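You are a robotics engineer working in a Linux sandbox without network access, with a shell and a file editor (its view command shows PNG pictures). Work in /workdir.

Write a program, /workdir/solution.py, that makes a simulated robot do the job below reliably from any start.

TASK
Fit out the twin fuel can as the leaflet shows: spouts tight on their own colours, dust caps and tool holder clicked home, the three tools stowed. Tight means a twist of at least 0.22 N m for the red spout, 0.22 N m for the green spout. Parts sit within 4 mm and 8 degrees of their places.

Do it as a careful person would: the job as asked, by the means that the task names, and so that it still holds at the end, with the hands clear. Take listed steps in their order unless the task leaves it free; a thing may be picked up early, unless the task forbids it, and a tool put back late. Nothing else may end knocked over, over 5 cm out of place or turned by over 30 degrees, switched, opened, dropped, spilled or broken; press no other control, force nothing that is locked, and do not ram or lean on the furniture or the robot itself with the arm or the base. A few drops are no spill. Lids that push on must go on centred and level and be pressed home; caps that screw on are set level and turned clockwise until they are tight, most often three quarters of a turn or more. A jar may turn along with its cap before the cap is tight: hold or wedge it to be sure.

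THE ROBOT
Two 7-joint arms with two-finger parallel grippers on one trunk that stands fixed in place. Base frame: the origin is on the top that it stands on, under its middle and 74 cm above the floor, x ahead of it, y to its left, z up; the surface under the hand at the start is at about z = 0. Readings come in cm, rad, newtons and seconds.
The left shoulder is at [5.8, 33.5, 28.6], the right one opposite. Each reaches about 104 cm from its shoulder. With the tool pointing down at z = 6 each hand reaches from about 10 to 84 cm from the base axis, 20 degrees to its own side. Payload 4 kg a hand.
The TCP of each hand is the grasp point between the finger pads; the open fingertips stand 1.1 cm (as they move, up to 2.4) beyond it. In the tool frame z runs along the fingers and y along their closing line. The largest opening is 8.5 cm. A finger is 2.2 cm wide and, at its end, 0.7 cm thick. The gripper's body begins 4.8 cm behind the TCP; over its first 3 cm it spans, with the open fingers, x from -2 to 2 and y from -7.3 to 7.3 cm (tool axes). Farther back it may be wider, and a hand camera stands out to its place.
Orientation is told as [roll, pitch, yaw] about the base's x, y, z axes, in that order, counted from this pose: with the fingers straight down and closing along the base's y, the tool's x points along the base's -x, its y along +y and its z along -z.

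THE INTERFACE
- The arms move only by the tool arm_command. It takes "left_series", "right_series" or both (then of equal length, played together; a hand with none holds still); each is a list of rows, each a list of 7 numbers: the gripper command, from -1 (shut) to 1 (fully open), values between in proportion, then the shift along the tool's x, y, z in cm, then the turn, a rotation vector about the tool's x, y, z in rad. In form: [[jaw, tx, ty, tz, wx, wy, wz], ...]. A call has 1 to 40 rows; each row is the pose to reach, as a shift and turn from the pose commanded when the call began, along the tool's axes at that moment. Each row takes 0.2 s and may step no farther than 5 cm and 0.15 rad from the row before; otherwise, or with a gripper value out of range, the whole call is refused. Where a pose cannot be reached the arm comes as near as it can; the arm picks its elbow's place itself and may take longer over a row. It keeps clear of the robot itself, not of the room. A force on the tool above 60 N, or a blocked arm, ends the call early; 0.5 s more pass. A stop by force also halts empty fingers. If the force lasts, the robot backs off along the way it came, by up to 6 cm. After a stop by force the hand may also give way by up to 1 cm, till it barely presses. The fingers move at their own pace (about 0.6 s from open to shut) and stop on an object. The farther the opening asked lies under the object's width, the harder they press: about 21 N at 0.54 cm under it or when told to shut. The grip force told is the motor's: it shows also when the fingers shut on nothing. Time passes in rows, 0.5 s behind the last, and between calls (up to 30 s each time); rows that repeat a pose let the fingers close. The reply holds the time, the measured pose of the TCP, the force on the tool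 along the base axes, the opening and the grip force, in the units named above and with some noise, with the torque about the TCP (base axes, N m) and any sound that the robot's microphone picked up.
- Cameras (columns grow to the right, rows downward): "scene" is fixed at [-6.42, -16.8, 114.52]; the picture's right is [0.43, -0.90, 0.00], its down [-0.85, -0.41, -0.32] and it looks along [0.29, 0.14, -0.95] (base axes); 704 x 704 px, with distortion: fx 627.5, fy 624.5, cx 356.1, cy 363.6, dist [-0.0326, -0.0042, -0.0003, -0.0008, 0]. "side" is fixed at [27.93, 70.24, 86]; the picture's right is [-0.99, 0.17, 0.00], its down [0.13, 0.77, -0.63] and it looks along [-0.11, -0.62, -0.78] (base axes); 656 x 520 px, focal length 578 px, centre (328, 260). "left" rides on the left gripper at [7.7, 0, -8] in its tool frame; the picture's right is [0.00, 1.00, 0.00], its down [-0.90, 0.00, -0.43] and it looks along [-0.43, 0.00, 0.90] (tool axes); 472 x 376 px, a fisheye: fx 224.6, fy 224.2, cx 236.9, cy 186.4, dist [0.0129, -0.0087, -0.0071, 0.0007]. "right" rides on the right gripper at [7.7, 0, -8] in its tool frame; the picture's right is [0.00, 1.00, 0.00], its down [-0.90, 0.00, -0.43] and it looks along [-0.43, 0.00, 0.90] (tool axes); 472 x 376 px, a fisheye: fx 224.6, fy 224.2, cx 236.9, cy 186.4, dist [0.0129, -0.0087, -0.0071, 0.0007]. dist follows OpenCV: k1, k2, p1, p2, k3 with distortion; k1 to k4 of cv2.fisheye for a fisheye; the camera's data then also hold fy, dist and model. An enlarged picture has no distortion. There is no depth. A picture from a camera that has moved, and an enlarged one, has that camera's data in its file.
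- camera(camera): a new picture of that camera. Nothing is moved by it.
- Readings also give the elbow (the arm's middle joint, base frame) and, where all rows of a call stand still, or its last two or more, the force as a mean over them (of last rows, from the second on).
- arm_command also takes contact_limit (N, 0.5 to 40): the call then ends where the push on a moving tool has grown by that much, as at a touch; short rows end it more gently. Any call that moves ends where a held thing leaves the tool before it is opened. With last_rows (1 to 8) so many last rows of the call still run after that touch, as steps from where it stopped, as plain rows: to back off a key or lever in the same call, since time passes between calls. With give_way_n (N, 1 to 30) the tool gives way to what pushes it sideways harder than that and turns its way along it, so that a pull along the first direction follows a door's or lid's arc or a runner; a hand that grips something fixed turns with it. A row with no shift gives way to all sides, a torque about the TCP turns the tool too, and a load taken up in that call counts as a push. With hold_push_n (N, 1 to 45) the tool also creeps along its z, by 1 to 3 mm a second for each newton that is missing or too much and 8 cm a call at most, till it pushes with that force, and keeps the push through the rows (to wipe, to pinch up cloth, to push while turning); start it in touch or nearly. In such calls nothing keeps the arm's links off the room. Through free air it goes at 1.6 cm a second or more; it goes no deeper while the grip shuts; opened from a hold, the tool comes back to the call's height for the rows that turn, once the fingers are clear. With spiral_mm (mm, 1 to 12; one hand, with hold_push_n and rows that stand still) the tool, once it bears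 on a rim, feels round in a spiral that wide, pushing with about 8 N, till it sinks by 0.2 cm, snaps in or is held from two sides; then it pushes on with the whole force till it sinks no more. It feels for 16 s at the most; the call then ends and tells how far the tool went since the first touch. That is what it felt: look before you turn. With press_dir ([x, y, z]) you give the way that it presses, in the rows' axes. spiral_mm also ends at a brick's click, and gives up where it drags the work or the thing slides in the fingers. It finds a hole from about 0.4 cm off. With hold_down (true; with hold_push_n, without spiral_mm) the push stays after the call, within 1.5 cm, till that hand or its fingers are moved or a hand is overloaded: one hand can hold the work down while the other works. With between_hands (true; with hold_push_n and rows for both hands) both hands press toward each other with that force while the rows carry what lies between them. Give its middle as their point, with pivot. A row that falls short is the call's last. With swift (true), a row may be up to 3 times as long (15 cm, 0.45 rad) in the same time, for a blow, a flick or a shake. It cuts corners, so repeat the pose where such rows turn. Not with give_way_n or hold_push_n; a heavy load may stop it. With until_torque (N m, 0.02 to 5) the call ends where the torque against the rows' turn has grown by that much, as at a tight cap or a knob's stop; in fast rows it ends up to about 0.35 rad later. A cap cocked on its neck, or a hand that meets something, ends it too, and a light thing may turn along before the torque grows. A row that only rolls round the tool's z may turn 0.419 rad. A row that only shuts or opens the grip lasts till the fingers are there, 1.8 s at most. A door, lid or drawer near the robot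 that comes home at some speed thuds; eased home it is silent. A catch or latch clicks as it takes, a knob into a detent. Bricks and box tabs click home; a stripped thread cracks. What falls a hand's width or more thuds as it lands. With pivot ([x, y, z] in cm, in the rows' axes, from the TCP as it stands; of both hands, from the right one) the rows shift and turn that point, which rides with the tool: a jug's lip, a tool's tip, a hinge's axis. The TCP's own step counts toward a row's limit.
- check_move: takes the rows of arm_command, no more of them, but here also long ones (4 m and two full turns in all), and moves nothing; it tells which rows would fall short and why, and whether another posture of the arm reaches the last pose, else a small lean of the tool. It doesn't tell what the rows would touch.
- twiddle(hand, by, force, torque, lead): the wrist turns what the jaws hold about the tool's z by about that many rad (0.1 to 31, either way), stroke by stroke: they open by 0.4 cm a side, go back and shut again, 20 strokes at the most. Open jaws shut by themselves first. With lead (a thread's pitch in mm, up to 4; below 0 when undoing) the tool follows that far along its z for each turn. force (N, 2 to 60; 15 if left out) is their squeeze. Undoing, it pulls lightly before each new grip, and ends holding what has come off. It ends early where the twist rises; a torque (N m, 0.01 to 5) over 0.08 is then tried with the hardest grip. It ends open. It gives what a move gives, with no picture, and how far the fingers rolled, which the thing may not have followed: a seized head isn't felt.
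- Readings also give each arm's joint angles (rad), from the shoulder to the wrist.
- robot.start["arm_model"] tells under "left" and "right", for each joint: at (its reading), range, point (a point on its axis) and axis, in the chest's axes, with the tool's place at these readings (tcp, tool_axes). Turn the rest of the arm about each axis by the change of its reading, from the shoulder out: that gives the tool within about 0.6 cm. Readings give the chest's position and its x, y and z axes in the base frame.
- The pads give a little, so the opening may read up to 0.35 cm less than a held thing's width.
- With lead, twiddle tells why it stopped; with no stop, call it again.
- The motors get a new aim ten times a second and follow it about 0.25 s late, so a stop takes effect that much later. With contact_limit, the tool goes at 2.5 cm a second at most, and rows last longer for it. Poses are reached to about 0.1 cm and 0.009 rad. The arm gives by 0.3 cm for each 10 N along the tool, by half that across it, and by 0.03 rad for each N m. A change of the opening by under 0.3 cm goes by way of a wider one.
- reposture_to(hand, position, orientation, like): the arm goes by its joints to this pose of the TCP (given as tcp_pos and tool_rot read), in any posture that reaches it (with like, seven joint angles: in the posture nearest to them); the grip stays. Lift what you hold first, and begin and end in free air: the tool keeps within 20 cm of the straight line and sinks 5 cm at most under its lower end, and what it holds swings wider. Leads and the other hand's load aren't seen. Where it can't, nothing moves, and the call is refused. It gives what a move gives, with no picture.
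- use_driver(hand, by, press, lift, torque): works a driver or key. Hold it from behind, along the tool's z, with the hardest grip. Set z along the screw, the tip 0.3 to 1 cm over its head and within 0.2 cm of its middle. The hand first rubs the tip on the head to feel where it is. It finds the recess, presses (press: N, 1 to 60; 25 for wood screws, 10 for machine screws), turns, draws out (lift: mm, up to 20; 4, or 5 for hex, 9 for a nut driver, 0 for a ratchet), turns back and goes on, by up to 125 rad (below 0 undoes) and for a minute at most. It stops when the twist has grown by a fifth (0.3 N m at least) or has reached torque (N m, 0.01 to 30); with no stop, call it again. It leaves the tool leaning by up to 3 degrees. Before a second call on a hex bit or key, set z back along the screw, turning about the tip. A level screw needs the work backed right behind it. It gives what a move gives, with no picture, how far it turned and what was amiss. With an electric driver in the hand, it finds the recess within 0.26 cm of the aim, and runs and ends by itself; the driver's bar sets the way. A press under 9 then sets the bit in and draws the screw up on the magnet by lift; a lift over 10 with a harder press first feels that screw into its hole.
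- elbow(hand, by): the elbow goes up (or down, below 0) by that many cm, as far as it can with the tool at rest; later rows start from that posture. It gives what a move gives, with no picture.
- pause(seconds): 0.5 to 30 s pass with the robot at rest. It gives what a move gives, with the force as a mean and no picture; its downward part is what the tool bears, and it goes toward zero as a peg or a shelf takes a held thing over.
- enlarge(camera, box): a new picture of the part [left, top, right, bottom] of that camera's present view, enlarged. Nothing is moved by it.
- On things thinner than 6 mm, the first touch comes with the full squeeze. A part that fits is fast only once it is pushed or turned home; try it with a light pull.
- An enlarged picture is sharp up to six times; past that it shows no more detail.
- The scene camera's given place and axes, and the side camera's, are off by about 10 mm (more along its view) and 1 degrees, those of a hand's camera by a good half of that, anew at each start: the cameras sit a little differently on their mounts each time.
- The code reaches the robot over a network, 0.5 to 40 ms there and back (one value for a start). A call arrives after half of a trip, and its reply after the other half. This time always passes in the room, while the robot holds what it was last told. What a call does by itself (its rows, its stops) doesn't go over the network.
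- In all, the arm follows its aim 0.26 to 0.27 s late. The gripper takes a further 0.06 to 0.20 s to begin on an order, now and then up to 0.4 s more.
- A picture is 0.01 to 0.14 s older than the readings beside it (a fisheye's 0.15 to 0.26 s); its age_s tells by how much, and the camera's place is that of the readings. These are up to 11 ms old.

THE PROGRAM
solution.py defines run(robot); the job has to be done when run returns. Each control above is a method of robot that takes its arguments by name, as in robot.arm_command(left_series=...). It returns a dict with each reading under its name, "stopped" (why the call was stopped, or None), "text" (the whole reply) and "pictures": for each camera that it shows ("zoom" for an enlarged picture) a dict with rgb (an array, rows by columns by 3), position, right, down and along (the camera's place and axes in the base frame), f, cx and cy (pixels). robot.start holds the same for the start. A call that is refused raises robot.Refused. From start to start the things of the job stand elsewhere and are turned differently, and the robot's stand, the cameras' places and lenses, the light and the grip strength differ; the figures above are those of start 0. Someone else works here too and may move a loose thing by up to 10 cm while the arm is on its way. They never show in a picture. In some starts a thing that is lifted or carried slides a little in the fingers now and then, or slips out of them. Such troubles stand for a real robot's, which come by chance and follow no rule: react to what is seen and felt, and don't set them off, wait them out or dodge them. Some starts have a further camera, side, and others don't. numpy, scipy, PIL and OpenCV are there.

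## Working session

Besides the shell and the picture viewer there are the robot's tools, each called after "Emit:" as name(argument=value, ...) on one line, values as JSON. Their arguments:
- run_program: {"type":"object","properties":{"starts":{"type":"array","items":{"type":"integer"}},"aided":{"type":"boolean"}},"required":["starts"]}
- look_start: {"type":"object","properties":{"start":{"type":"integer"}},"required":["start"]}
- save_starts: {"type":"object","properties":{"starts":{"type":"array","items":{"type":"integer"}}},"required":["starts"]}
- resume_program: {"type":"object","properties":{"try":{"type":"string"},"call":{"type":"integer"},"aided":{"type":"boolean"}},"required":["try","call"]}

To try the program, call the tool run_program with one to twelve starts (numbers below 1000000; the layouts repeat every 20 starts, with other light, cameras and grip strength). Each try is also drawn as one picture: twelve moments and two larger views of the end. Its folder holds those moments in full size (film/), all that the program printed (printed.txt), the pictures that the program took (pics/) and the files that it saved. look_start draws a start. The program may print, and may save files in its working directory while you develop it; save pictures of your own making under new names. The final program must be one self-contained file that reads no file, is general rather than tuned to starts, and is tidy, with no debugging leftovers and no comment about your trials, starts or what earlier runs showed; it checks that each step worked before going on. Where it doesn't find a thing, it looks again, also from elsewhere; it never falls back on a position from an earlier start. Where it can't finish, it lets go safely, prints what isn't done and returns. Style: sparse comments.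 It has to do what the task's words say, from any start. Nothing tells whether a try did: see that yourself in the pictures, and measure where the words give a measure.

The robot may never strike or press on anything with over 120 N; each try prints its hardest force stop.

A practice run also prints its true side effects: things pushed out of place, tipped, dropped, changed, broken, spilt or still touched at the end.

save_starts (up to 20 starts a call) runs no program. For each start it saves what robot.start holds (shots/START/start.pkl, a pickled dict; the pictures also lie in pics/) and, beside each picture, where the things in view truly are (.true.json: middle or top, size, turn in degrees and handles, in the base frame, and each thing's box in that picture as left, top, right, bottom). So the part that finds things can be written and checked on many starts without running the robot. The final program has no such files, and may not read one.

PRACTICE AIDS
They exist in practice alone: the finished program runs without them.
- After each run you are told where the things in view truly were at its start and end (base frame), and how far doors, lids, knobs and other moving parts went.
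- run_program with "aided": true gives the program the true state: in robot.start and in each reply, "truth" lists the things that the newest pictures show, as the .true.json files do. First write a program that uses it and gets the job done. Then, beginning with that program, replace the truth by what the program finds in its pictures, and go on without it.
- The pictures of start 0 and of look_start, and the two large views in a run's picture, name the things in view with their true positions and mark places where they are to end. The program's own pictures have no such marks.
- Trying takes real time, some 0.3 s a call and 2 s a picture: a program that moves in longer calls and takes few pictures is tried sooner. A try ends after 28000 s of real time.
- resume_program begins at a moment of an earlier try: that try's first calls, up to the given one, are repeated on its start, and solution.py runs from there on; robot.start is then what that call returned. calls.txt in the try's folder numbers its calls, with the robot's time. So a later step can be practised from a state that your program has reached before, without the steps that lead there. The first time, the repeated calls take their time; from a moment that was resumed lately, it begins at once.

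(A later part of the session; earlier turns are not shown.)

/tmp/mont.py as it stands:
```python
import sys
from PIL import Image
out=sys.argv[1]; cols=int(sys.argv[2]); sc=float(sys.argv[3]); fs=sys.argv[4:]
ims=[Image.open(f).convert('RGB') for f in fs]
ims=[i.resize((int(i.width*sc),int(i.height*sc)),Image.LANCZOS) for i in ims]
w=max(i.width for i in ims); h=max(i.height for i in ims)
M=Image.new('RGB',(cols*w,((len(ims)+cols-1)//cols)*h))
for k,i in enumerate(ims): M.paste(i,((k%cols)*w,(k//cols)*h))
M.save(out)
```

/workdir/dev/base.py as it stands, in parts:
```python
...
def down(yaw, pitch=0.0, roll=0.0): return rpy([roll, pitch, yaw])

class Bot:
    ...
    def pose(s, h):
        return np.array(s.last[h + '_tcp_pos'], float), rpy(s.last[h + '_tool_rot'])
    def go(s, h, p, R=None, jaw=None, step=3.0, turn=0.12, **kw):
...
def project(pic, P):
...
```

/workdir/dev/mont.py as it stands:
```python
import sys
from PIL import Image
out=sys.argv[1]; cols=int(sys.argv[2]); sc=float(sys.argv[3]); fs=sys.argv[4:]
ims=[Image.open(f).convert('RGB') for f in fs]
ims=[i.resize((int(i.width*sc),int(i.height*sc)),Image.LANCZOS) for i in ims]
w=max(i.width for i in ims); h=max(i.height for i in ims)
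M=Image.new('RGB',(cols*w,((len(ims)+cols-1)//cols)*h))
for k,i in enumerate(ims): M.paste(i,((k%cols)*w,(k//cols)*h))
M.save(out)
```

View /tmp/v.png

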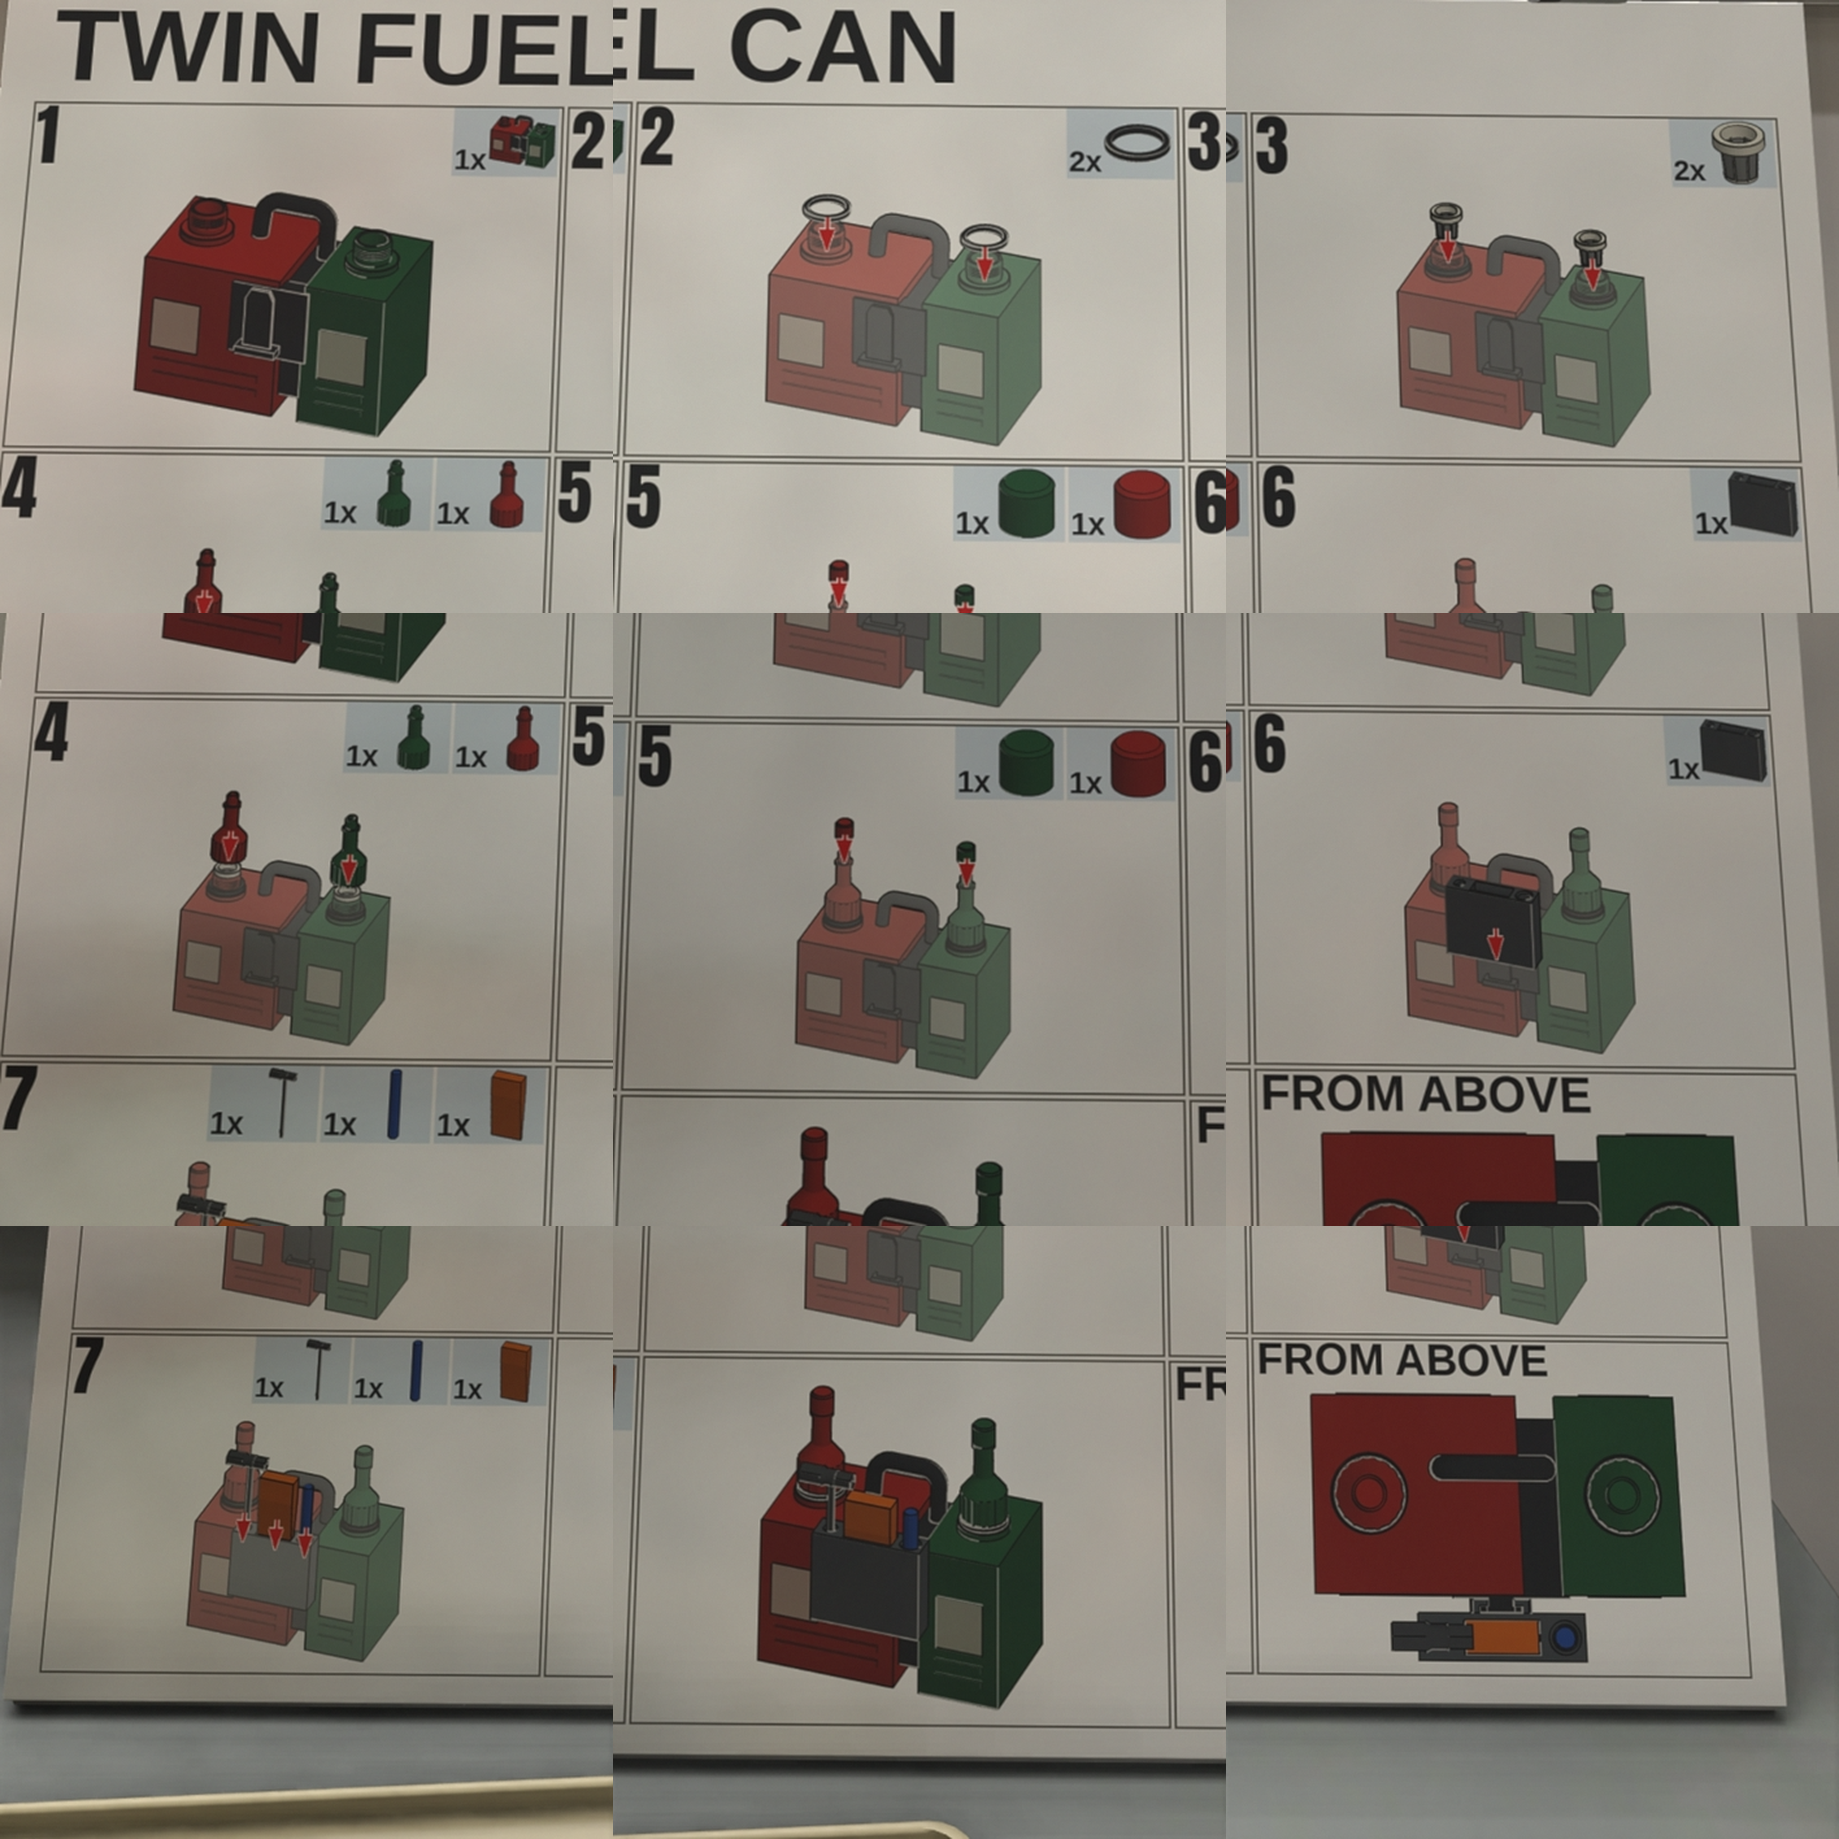

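```bash
cd /workdir; cat >> dev/base.py <<'E'
CAM = np.array([7.7, 0, -8.0]); CAMDIR = np.array([-0.43, 0, 0.903])
def zoom(robot, cam, pic, P, half):
    P = np.array(P, float)
    d = P - pic['position']; d /= np.linalg.norm(d)
    a = np.cross(pic['down'], d); a /= np.linalg.norm(a); c = np.cross(d, a)
    C = project(pic, [P + half * (i * a + j * c) for i, j in ((1,0),(-1,0),(0,1),(0,-1))])
    box = [*C.min(0), *C.max(0)]
    return robot.enlarge(camera=cam, box=[int(round(x)) for x in box])['pictures']['zoom']
def view(b, h, P, dist, yaw, pitch, half, name, via=None):
    R = down(yaw, pitch)
    p = np.array(P, float) - R @ CAMDIR * dist - R @ CAM
    if via is not None:
        q, _ = b.pose(h); b.go(h, [q[0], q[1], via]); b.go(h, [p[0], p[1], via], R)
    b.go(h, p, R); b.last = b.r.pause(seconds=0.6)
    print(name, np.round(b.pose(h)[0] - p, 2))
    pic = b.r.camera(camera=h)['pictures'][h]
    z = zoom(b.r, h, pic, P, half)
    cv2.imwrite(name + '.png', z['rgb'][::-1, ::-1, ::-1])
    import pickle; pickle.dump(z, open(name + '.pkl', 'wb'))
    return pic
E
cat dev/base.py > solution.py; cat >> solution.py <<'E'
def run(robot):
    b = Bot(robot)
    b.go('right', [35, -35, 36])
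    view(b, 'left', [49.1, 35.7, 5], 24, 0, -0.6, 6, 'a_spout', 34)
    view(b, 'left', [49.1, 35.7, 8], 18, 0, 0.44, 3.5, 'b_spout_top', 30)
    view(b, 'left', [50.2, 26.9, 1.8], 22, 0, -0.6, 3, 'c_strainer', 30)
    view(b, 'left', [50.2, 26.9, 2], 18, 0, 0.44, 3, 'd_strainer_top', 30)
    view(b, 'left', [20.4, 28.4, 1.5], 18, 0, 0.44, 4.5, 'e_ring_top', 30)
    view(b, 'left', [20.4, 28.4, 1.5], 18, 1.57, -0.4, 4.5, 'f_ring_side', 30)
    view(b, 'left', [20.4, 28.4, 1.5], 18, 0, -0.15, 4.5, 'f_ring_side2', 30)
    view(b, 'left', [33.7, 0.9, 1.1], 18, -1.0, -0.3, 2.5, 'g_cap', 34)
    view(b, 'left', [51, 14, 19], 20, 0, 0.44, 4, 'h_neck_top', 40)
    view(b, 'left', [51, 14, 18.5], 22, 0, -0.8, 4, 'i_neck_side', 40)
    view(b, 'left', [44, 2.5, 11], 24, 0, -0.6, 7, 'j_rail', 40)
    view(b, 'left', [44, 2.5, 14], 22, 0, 0.3, 5, 'k_rail_top', 40)
    view(b, 'left', [44, 2.5, 11], 26, -1.0, -0.2, 7, 'l_rail_side', 40)
    view(b, 'left', [51, 4.4, 16], 34, 0, 0.44, 16, 'm_can_top', 45)
    b.go('left', [35, 35, 45])
    view(b, 'right', [41.6, -25.9, 10], 22, 0, 0.44, 7, 'n_holder_top', 40)
    view(b, 'right', [41.6, -25.9, 5], 24, 0, -0.5, 7, 'o_holder_front', 40)
    view(b, 'right', [27.5, -17.4, 1.5], 26, 0, 0.44, 9.5, 'p_spanner', 40)
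    view(b, 'right', [27.5, -17.4, 1.5], 24, -1.57, -0.3, 9.5, 'q_spanner', 40)
    view(b, 'right', [24.5, -28, 2], 24, 0, 0.44, 7, 'r_wedge', 40)
    view(b, 'right', [24.7, -31.1, 2], 22, 1.57, -0.5, 7, 's_wedge', 40)
    view(b, 'right', [24.4, -24.7, 2], 22, -1.57, -0.3, 7, 't_crayon', 40)
E
```

```text
(no output)
```

Emit:
run_program(starts=[7])

```text
start 7: the program ran to its end; ended at 176 s after 128 calls; force stops 1, the hardest at 60 N; side effects: none; picture: runs/004_start7/film.png
truly, at the start (base frame, cm): twin fuel can middle [50.9, 4.4, 10.8], turned -90.0 degrees; sealing ring middle [19.7, 36.8, 1.5], turned -85.0 degrees; neck strainer middle [36.0, 40.1, 2.2], turned -166.0 degrees; sealing ring middle [20.4, 28.4, 1.5], turned -85.0 degrees; neck strainer middle [50.2, 26.9, 1.8], turned -19.0 degrees; pocket wedge middle [24.7, -31.1, 2.0], turned -90.0 degrees; timber crayon middle [24.4, -24.7, 2.0], turned -90.0 degrees; black plug spanner middle [27.5, -17.4, 1.5], turned -90.0 degrees; red spout middle [49.1, 35.7, 5.0], turned 24.0 degrees; red dust cap middle [33.7, 0.9, 1.1], turned -88.0 degrees; green spout middle [24.6, 0.2, 5.0], turned 146.0 degrees; green dust cap middle [13.2, 14.6, 1.1], turned 110.0 degrees; tool holder middle [41.6, -25.9, 5.3], turned -90.0 degrees; blue fittings tray middle [28.9, 33.3, 0.6], turned -85.0 degrees; beige tool tray middle [31.6, -24.5, 0.8], turned -90.0 degrees; fuel can leaflet middle [57.4, -32.1, 13.3], turned -90.0 degrees
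truly, at the end (base frame, cm): twin fuel can middle [50.9, 4.4, 10.8], turned -90.0 degrees; sealing ring middle [19.7, 36.8, 1.5], turned -85.0 degrees; neck strainer middle [36.0, 40.1, 2.2], turned -166.0 degrees; sealing ring middle [20.4, 28.4, 1.5], turned -85.0 degrees; neck strainer middle [50.2, 26.9, 1.8], turned -19.0 degrees; pocket wedge middle [24.7, -31.1, 2.0], turned -90.0 degrees; timber crayon middle [24.4, -24.7, 2.0], turned -90.0 degrees; black plug spanner middle [27.5, -17.4, 1.5], turned -90.0 degrees; red spout middle [49.1, 35.7, 5.0], turned 24.0 degrees; red dust cap middle [33.7, 0.9, 1.1], turned -88.0 degrees; green spout middle [24.6, 0.2, 5.0], turned 146.0 degrees; green dust cap middle [13.2, 14.6, 1.1], turned 110.0 degrees; tool holder middle [41.6, -25.9, 5.3], turned -90.0 degrees; beige tool tray middle [31.6, -24.5, 0.8], turned -90.0 degrees; blue accessory tray middle [26.0, -45.0, -8.9], turned 90.0 degrees; fuel can leaflet middle [57.4, -32.1, 13.3], turned -90.0 degrees
a_spout [0.08 0.09 7.17]
b_spout_top [0.03 0.06 0.1 ]
c_strainer [ 0.21 -0.06  4.76]
stopped stopped in row 7 (left hand): the force on the tool passed its limit at 60 N (the readings are from after the stop); the commanded pose is now the measured one
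d_strainer_top [-0.04 -0.09  1.62]
e_ring_top [-0.06 -0.11 -0.05]
f_ring_side [-0.08 -0.07  0.07]
f_ring_side2 [ 6.000e-02 -1.000e-02  1.443e+01]
g_cap [-0.05 -0.02 -0.04]
h_neck_top [-5.14 -2.43  7.63]
i_neck_side [ 0.1  -0.01 -0.03]
j_rail [ 0.02  0.1  -0.03]
k_rail_top [-0.05  0.14 14.19]
l_rail_side [-0.03 -0.1  -0.04]
m_can_top [-6.97  1.76  5.07]
n_holder_top [-0.22 -0.04 -0.03]
o_holder_front [-0.02  0.02  6.04]
p_spanner [-0.04  0.16  0.08]
q_spanner [ 0.29 -0.05 17.52]
r_wedge [-0.11  0.09 -0.04]
s_wedge [ 0.22  0.93 18.47]
t_crayon [ 0.02 -0.02  0.03]
```

```bash
cd /workdir; d=$(ls -d runs/* | tail -1); python3 dev/mont.py /tmp/v.png 4 1 $d/[a-k]_*.png;  python3 dev/mont.py /tmp/v2.png 3 1.2 $d/[l-t]_*.png
```

```text
(no output)
```

View /tmp/v.png

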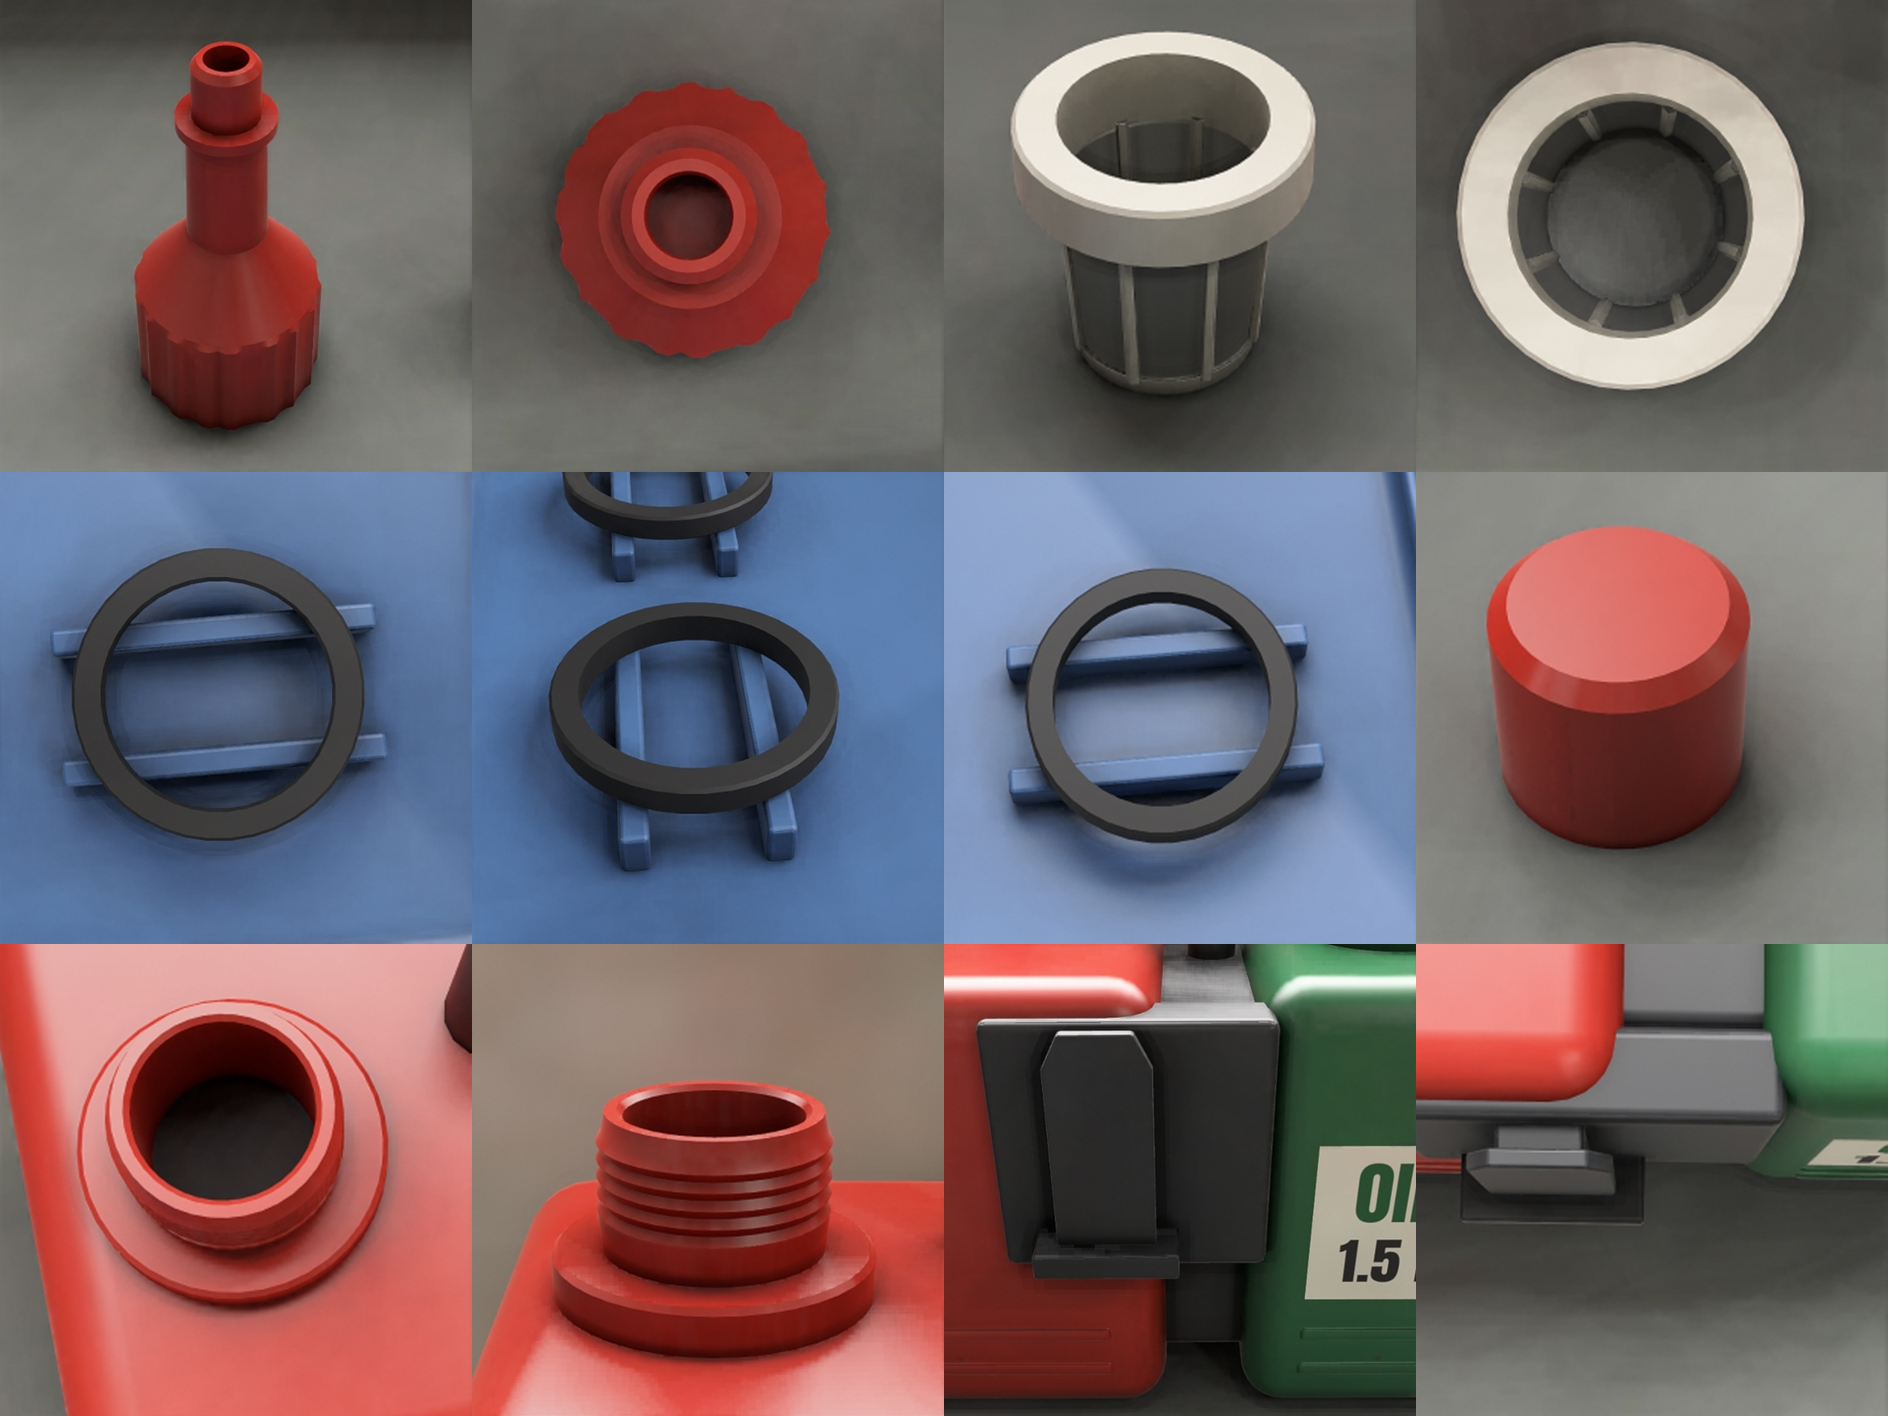

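View /tmp/v2.png

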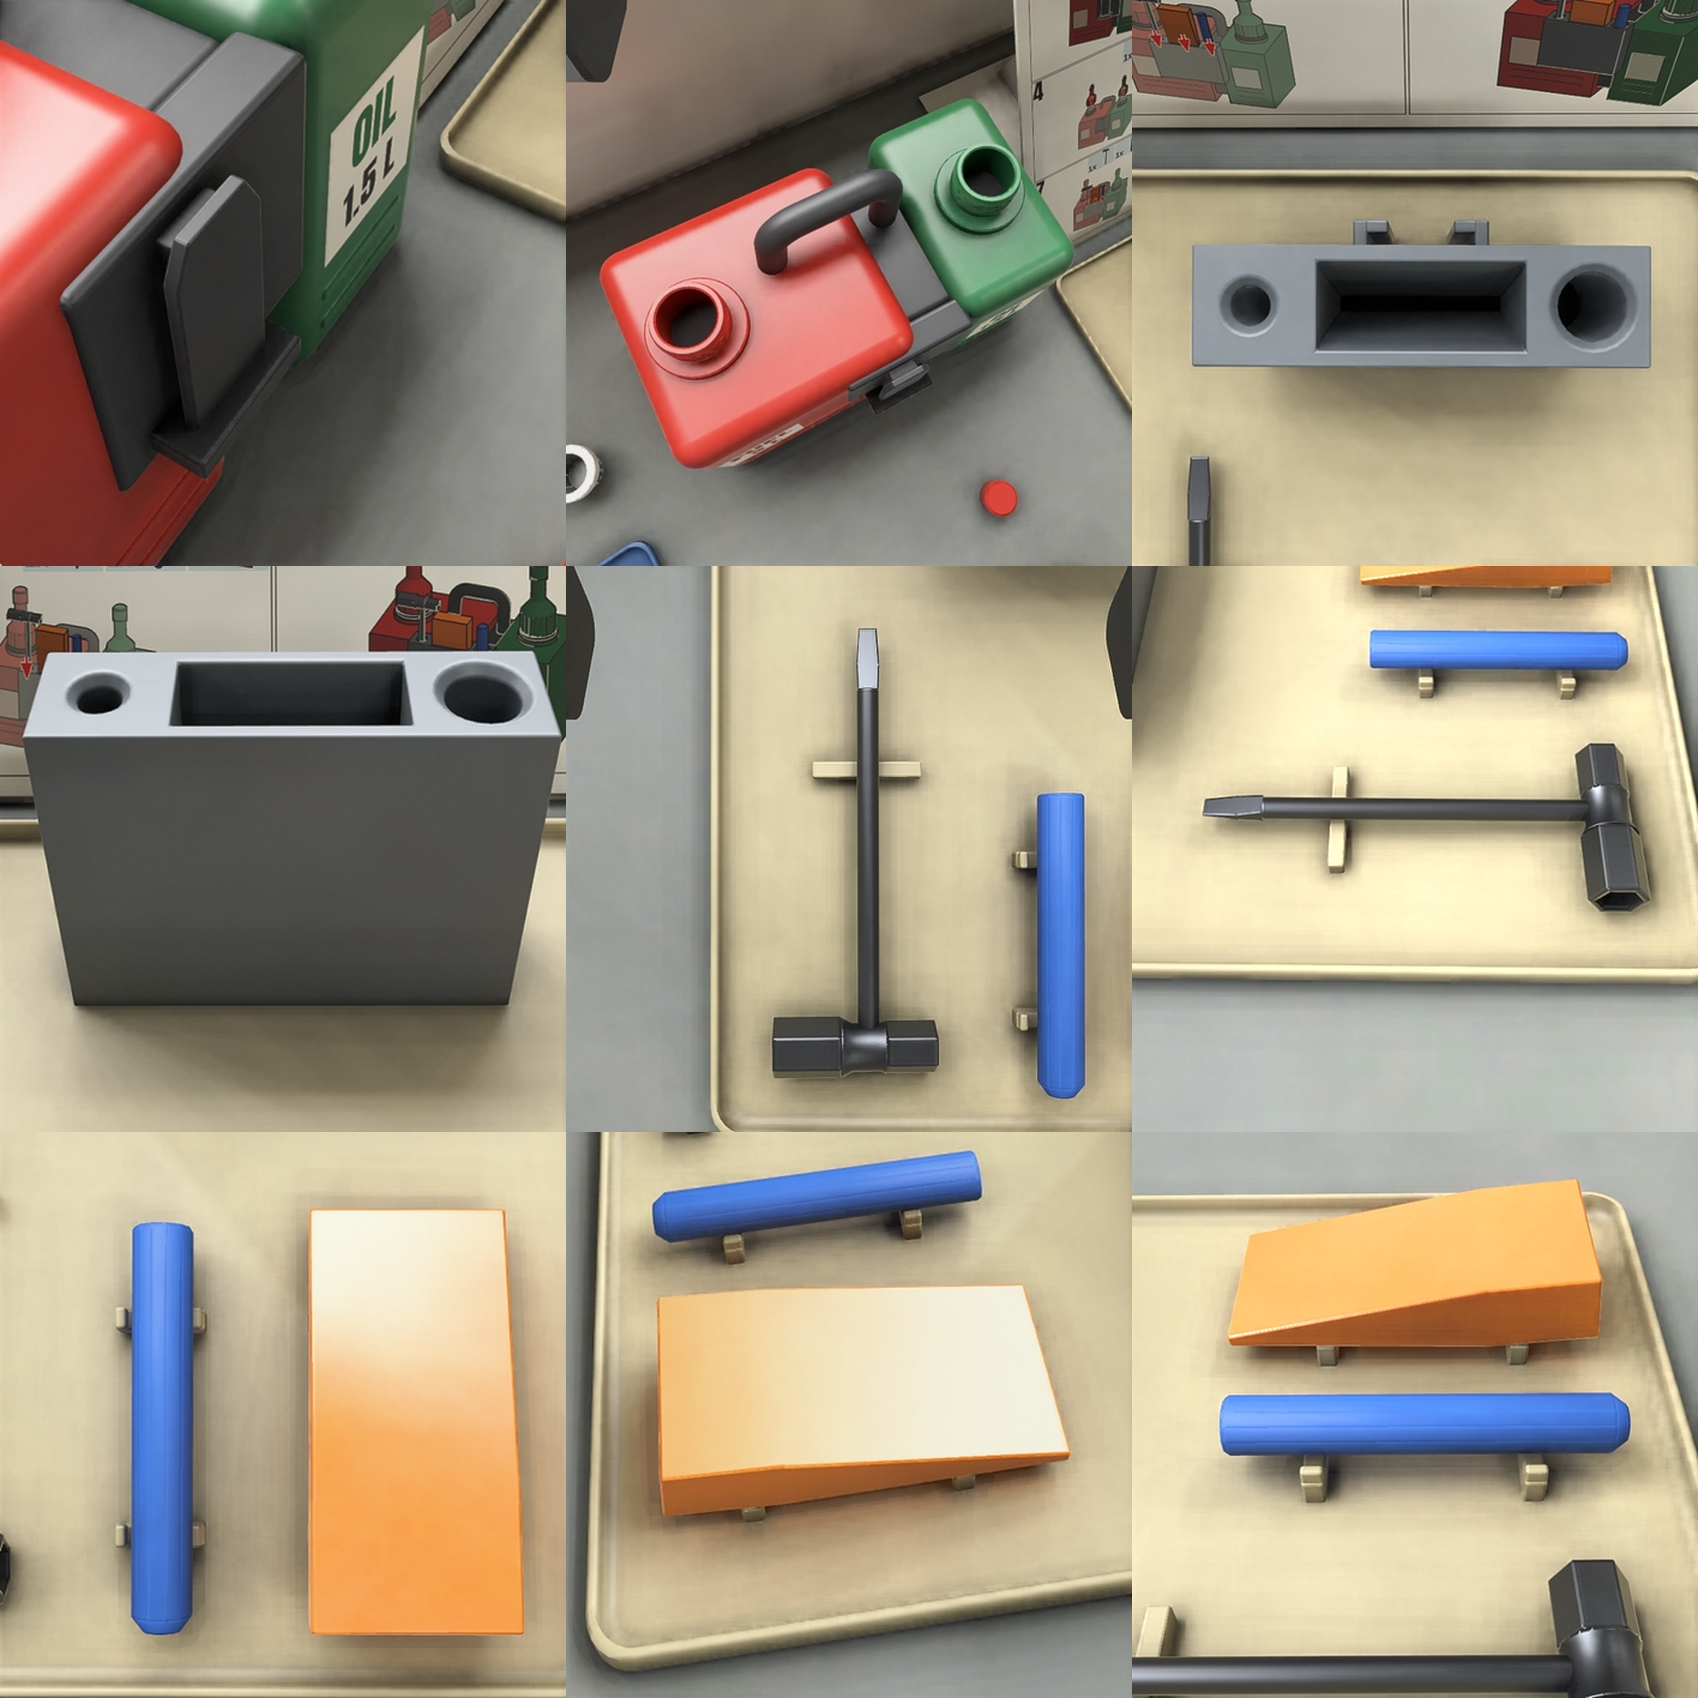

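```bash
cd /workdir; cat dev/base.py > solution.py; cat >> solution.py <<'E'
def short(r): 
    return [l for l in r['text'].split('\n') if not any(l.startswith(k) for k in ('left_','right_','chest'))]
def run(robot):
    import pickle
    b = Bot(robot)
    r = b.go('right', [35, -15, 36]); print(short(r))
    r = b.go('left', [35, 25, 40]); print(short(r))
    r = b.go('left', [35, 25, 15]); print(short(r), r['left_tcp_pos'])
    r = b.go('left', [35, 25, 40]); print(short(r), r['left_tcp_pos'])
    r = robot.check_move(left_series=[[1,0,0,10,0,0,0],[1,0,0,25,0,0,0],[1,-80,0,25,0,0,0]]); print(r)
    r = b.go('left', [38, 28, 52], down(-1.57, -1.0)); print(short(r), r['left_tcp_pos'], r['left_tool_rot'])
    def shot(name, P, half):
        b.last = robot.pause(seconds=0.6)
        pic = robot.camera(camera='left')['pictures']['left']
        z = zoom(robot, 'left', pic, P, half)
        cv2.imwrite(name + '.png', z['rgb'][::-1, ::-1, ::-1])
        pickle.dump((z, {k: v for k, v in b.last.items() if k != 'pictures'}), open(name + '.pkl', 'wb'))
    r = b.go('left', [35, 22, 46], down(-1.57, -1.13)); print(short(r), r['left_tcp_pos'], r['left_tool_rot'])
    shot('a', [35, -15, 50], 20)
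    shot('b', [35, -15, 42], 10)
    r = b.go('right', [35, -15, 36], down(1.57)); print(short(r))
    shot('c', [35, -15, 50], 20)
    shot('d', [35, -15, 42], 10)
    for j, n in ((0.2, 'e'), (-0.4, 'f'), (-1, 'g')):
        r = b.go('right', [35, -15, 36], down(1.57), jaw=j); print(short(r), r['right_finger_gap'])
        shot(n, [35, -15, 39], 7)
    r = b.go('right', [35, -15, 36], down(0)); print(short(r))
    shot('h', [35, -15, 39], 7)
    r = b.go('right', [25, -35, 36], down(0), jaw=1); print(short(r))
    shot('i', [55, -20, 20], 35)
    r = b.go('left', [35, 22, 40], down(0, -0.8)); print(short(r), r['left_tcp_pos'], r['left_tool_rot'])
    shot('j', [65, 22, 25], 25)
E
```

```text
(no output)
```

Emit:
run_program(starts=[7])

```text
start 7: the program crashed; ended at 42 s after 40 calls; force stops 0; side effects: none; picture: runs/005_start7/film.png
truly, at the start (base frame, cm): twin fuel can middle [50.9, 4.4, 10.8], turned -90.0 degrees; sealing ring middle [19.7, 36.8, 1.5], turned -85.0 degrees; neck strainer middle [36.0, 40.1, 2.2], turned -166.0 degrees; sealing ring middle [20.4, 28.4, 1.5], turned -85.0 degrees; neck strainer middle [50.2, 26.9, 1.8], turned -19.0 degrees; pocket wedge middle [24.7, -31.1, 2.0], turned -90.0 degrees; timber crayon middle [24.4, -24.7, 2.0], turned -90.0 degrees; black plug spanner middle [27.5, -17.4, 1.5], turned -90.0 degrees; red spout middle [49.1, 35.7, 5.0], turned 24.0 degrees; red dust cap middle [33.7, 0.9, 1.1], turned -88.0 degrees; green spout middle [24.6, 0.2, 5.0], turned 146.0 degrees; green dust cap middle [13.2, 14.6, 1.1], turned 110.0 degrees; tool holder middle [41.6, -25.9, 5.3], turned -90.0 degrees; blue fittings tray middle [28.9, 33.3, 0.6], turned -85.0 degrees; beige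 tool tray middle [31.6, -24.5, 0.8], turned -90.0 degrees; fuel can leaflet middle [57.4, -32.1, 13.3], turned -90.0 degrees
truly, at the end (base frame, cm): twin fuel can middle [50.9, 4.4, 10.8], turned -90.0 degrees; sealing ring middle [19.7, 36.8, 1.5], turned -85.0 degrees; neck strainer middle [36.0, 40.1, 2.2], turned -166.0 degrees; sealing ring middle [20.4, 28.4, 1.5], turned -85.0 degrees; neck strainer middle [50.2, 26.9, 1.8], turned -19.0 degrees; pocket wedge middle [24.7, -31.1, 2.0], turned -90.0 degrees; timber crayon middle [24.4, -24.7, 2.0], turned -90.0 degrees; black plug spanner middle [27.5, -17.4, 1.5], turned -90.0 degrees; red spout middle [49.1, 35.7, 5.0], turned 24.0 degrees; red dust cap middle [33.7, 0.9, 1.1], turned -88.0 degrees; green spout middle [24.6, 0.2, 5.0], turned 146.0 degrees; green dust cap middle [13.2, 14.6, 1.1], turned 110.0 degrees; tool holder middle [41.6, -25.9, 5.3], turned -90.0 degrees; beige tool tray middle [31.6, -24.5, 0.8], turned -90.0 degrees; fuel can leaflet middle [57.4, -32.1, 13.3], turned -90.0 degrees
['clock: 1.1', "right joints allow a turn about the tool's z of: [5.585, -0.524]"]
['clock: 2.8', "left joints allow a turn about the tool's z of: [0.175, -5.934]"]
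['clock: 5.1', "left joints allow a turn about the tool's z of: [1.745, -6.283]"] [34.96, 24.85, 14.83]
['clock: 7.5', "left joints allow a turn about the tool's z of: [0.0, -5.934]"] [34.97, 25.11, 40.06]
{'stopped': None, 'text': 'left hand would fall short: row 3 (row 3: joint 4, 7 at its end (1 is at the shoulder); short by 38.0 cm and 0.0 rad; no clear posture reaches the last pose from here)', 'left hand would fall short': 'row 3 (row 3: joint 4, 7 at its end (1 is at the shoulder); short by 38.0 cm and 0.0 rad; no clear posture reaches the last pose from here)', 'pictures': {}}
['clock: 15.7', "left joints allow a turn about the tool's z of: [0.0, -6.283]"] [37.95, 27.9, 51.84] [-0.021, -0.995, -1.536]
['clock: 16.9', "left joints allow a turn about the tool's z of: [0.175, -6.283]"] [34.98, 21.96, 46.12] [0.0, -1.128, -1.564]
['clock: 23.5', "right joints allow a turn about the tool's z of: [6.283, 0.0]"]
['clock: 27.2', "right joints allow a turn about the tool's z of: [6.283, 0.0]"] 5.11
['clock: 29.8', "right joints allow a turn about the tool's z of: [6.283, 0.0]"] 2.5
['clock: 32.3', "right joints allow a turn about the tool's z of: [6.283, 0.0]"] 0.02
['clock: 37.1', "right joints allow a turn about the tool's z of: [5.585, -1.571]"]
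['clock: 40.4', "right joints allow a turn about the tool's z of: [6.283, -1.396]"]
Traceback (most recent call last):
  File "solution.py", line 93, in run
    shot('i', [55, -20, 20], 35)
    ~~~~^^^^^^^^^^^^^^^^^^^^^^^^
  File "solution.py", line 78, in shot
    z = zoom(robot, 'left', pic, P, half)
  File "solution.py", line 51, in zoom
    return robot.enlarge(camera=cam, box=[int(round(x)) for x in box])['pictures']['zoom']
           ~~~~~~~~~~~~~^^^^^^^^^^^^^^^^^^^^^^^^^^^^^^^^^^^^^^^^^^^^^^
Refused: -20 is not a number from 0 to 376
```

```bash
cd /workdir; d=$(ls -d runs/* | tail -1); python3 dev/mont.py /tmp/v.png 4 1 $d/[a-k].png; cat $d/printed.txt | cut -c1-900
```

```text
['clock: 1.1', "right joints allow a turn about the tool's z of: [5.585, -0.524]"]
['clock: 2.8', "left joints allow a turn about the tool's z of: [0.175, -5.934]"]
['clock: 5.1', "left joints allow a turn about the tool's z of: [1.745, -6.283]"] [34.96, 24.85, 14.83]
['clock: 7.5', "left joints allow a turn about the tool's z of: [0.0, -5.934]"] [34.97, 25.11, 40.06]
{'stopped': None, 'text': 'left hand would fall short: row 3 (row 3: joint 4, 7 at its end (1 is at the shoulder); short by 38.0 cm and 0.0 rad; no clear posture reaches the last pose from here)', 'left hand would fall short': 'row 3 (row 3: joint 4, 7 at its end (1 is at the shoulder); short by 38.0 cm and 0.0 rad; no clear posture reaches the last pose from here)', 'pictures': {}}
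['clock: 15.7', "left joints allow a turn about the tool's z of: [0.0, -6.283]"] [37.95, 27.9, 51.84] [-0.021, -0.995, -1.536]
['clock: 16.9', "left joints allow a turn about the tool's z of: [0.175, -6.283]"] [34.98, 21.96, 46.12] [0.0, -1.128, -1.564]
['clock: 23.5', "right joints allow a turn about the tool's z of: [6.283, 0.0]"]
['clock: 27.2', "right joints allow a turn about the tool's z of: [6.283, 0.0]"] 5.11
['clock: 29.8', "right joints allow a turn about the tool's z of: [6.283, 0.0]"] 2.5
['clock: 32.3', "right joints allow a turn about the tool's z of: [6.283, 0.0]"] 0.02
['clock: 37.1', "right joints allow a turn about the tool's z of: [5.585, -1.571]"]
['clock: 40.4', "right joints allow a turn about the tool's z of: [6.283, -1.396]"]
Traceback (most recent call last):
  File "solution.py", line 93, in run
    shot('i', [55, -20, 20], 35)
    ~~~~^^^^^^^^^^^^^^^^^^^^^^^^
  File "solution.py", line 78, in shot
    z = zoom(robot, 'left', pic, P, half)
  File "solution.py", line 51, in zoom
    return robot.enlarge(camera=cam, box=[int(round(x)) for x in box])['pictures']['zoom']
           ~~~~~~~~~~~~~^^^^^^^^^^^^^^^^^^^^^^^^^^^^^^^^^^^^^^^^^^^^^^
Refused: -20 is not a number from 0 to 376
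```

View /tmp/v.png

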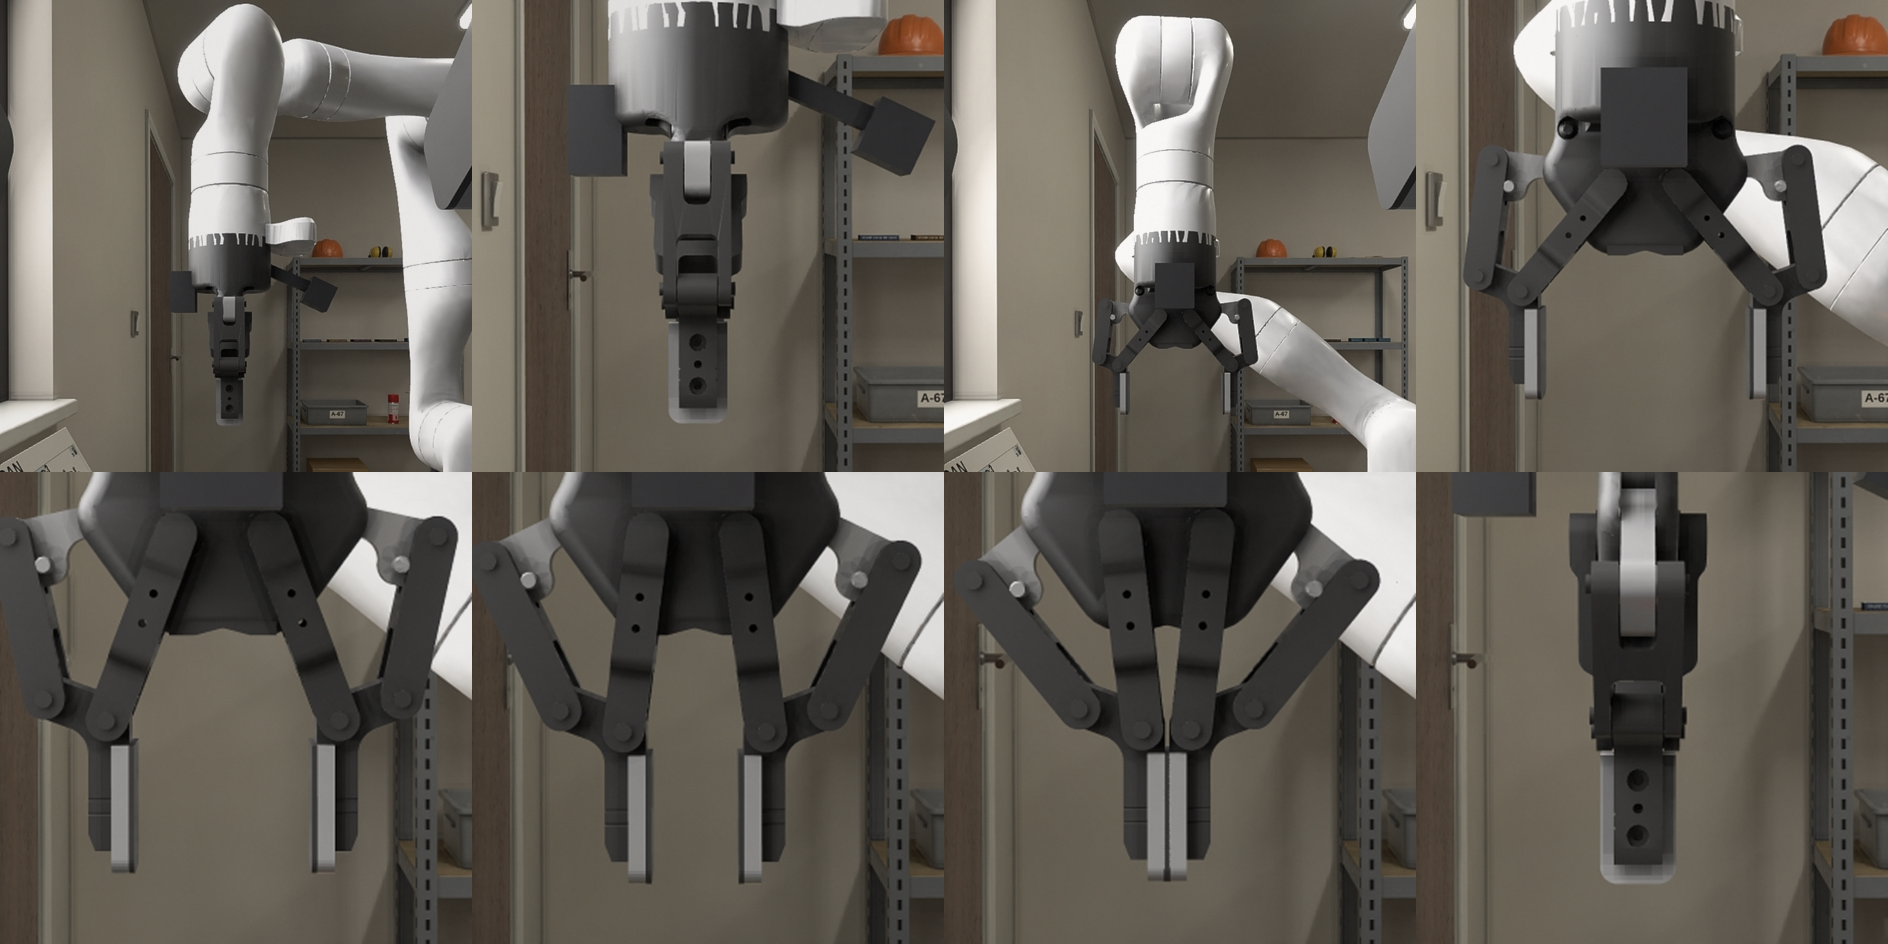

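```bash
cd /workdir; awk '{printf "%s:%s:%s  ", $1,$2,substr($4,1,3)}' runs/004_start7/calls.txt; cat dev/base.py > solution.py; cat >> solution.py <<'E'
def short(r): 
    return [l for l in r['text'].split('\n') if not any(l.startswith(k) for k in ('left_','right_','chest'))], r['left_tcp_pos'], r['left_tool_rot'], r['left_joint angles'], r['left_elbow']
def run(robot):
    b = Bot(robot)
    print(short(robot.start))
    R = down(0, 0.3); p = np.array([44, 2.5, 14]) - R @ CAMDIR * 22 - R @ CAM
    print(p)
    print(short(b.go('left', p, R)))
    b.last = robot.pause(seconds=1); print(short(b.last))
    print(short(b.go('left', p, R)))
    b.last = robot.pause(seconds=1); print(short(b.last))
E
```

```text
1:3.0:arm  2:3.8:arm  3:6.2:arm  4:8.1:arm  5:9.2:pau  6:9.3:cam  7:9.3:enl  8:10.5:arm  9:13.8:arm  10:15.3:arm  11:16.5:pau  12:16.5:cam  13:16.5:enl  14:18.1:arm  15:20.9:arm  16:28.4:arm  17:29.5:pau  18:29.5:cam  19:29.6:enl  20:31.2:arm  21:34.1:arm  22:36.2:arm  23:37.4:pau  24:37.4:cam  25:37.4:enl  26:39.5:arm  27:42.1:arm  28:44.2:arm  29:45.4:pau  30:45.4:cam  31:45.5:enl  32:47.6:arm  33:51.9:arm  34:53.9:arm  35:55.0:pau  36:55.0:cam  37:55.0:enl  38:57.0:arm  39:60.4:arm  40:63.0:arm  41:64.1:pau  42:64.2:cam  43:64.2:enl  44:65.6:arm  45:69.0:arm  46:71.5:arm  47:72.7:pau  48:72.7:cam  49:72.7:enl  50:75.5:arm  51:77.7:arm  52:78.6:arm  53:79.8:pau  54:79.8:cam  55:79.8:enl  56:80.6:arm  57:83.3:arm  58:85.1:arm  59:86.3:pau  60:86.3:cam  61:86.3:enl  62:87.9:arm  63:89.7:arm  64:91.7:arm  65:92.8:pau  66:92.8:cam  67:92.8:enl  68:94.8:arm  69:97.8:arm  70:98.6:arm  71:99.7:pau  72:99.8:cam  73:99.8:enl  74:100.6:arm  75:103.6:arm  76:105.2:arm  77:106.3:pau  78:106.4:cam  79:106.4:enl  80:108.4:arm  81:110.8:arm  82:112.0:arm  83:113.1:pau  84:113.2:cam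  85:113.2:enl  86:116.2:arm  87:117.1:arm  88:120.2:arm  89:122.1:arm  90:123.2:pau  91:123.3:cam  92:123.3:enl  93:126.4:arm  94:128.6:arm  95:130.8:arm  96:132.0:pau  97:132.0:cam  98:132.0:enl  99:134.0:arm  100:136.4:arm  101:138.6:arm  102:139.7:pau  103:139.8:cam  104:139.8:enl  105:142.0:arm  106:145.7:arm  107:147.1:arm  108:148.2:pau  109:148.3:cam  110:148.3:enl  111:149.5:arm  112:153.1:arm  113:155.5:arm  114:156.6:pau  115:156.6:cam  116:156.7:enl  117:159.1:arm  118:162.4:arm  119:163.8:arm  120:164.9:pau  121:164.9:cam  122:165.0:enl  123:166.4:arm  124:172.1:arm  125:174.7:arm  126:175.8:pau  127:175.8:cam  128:175.9:enl  
```

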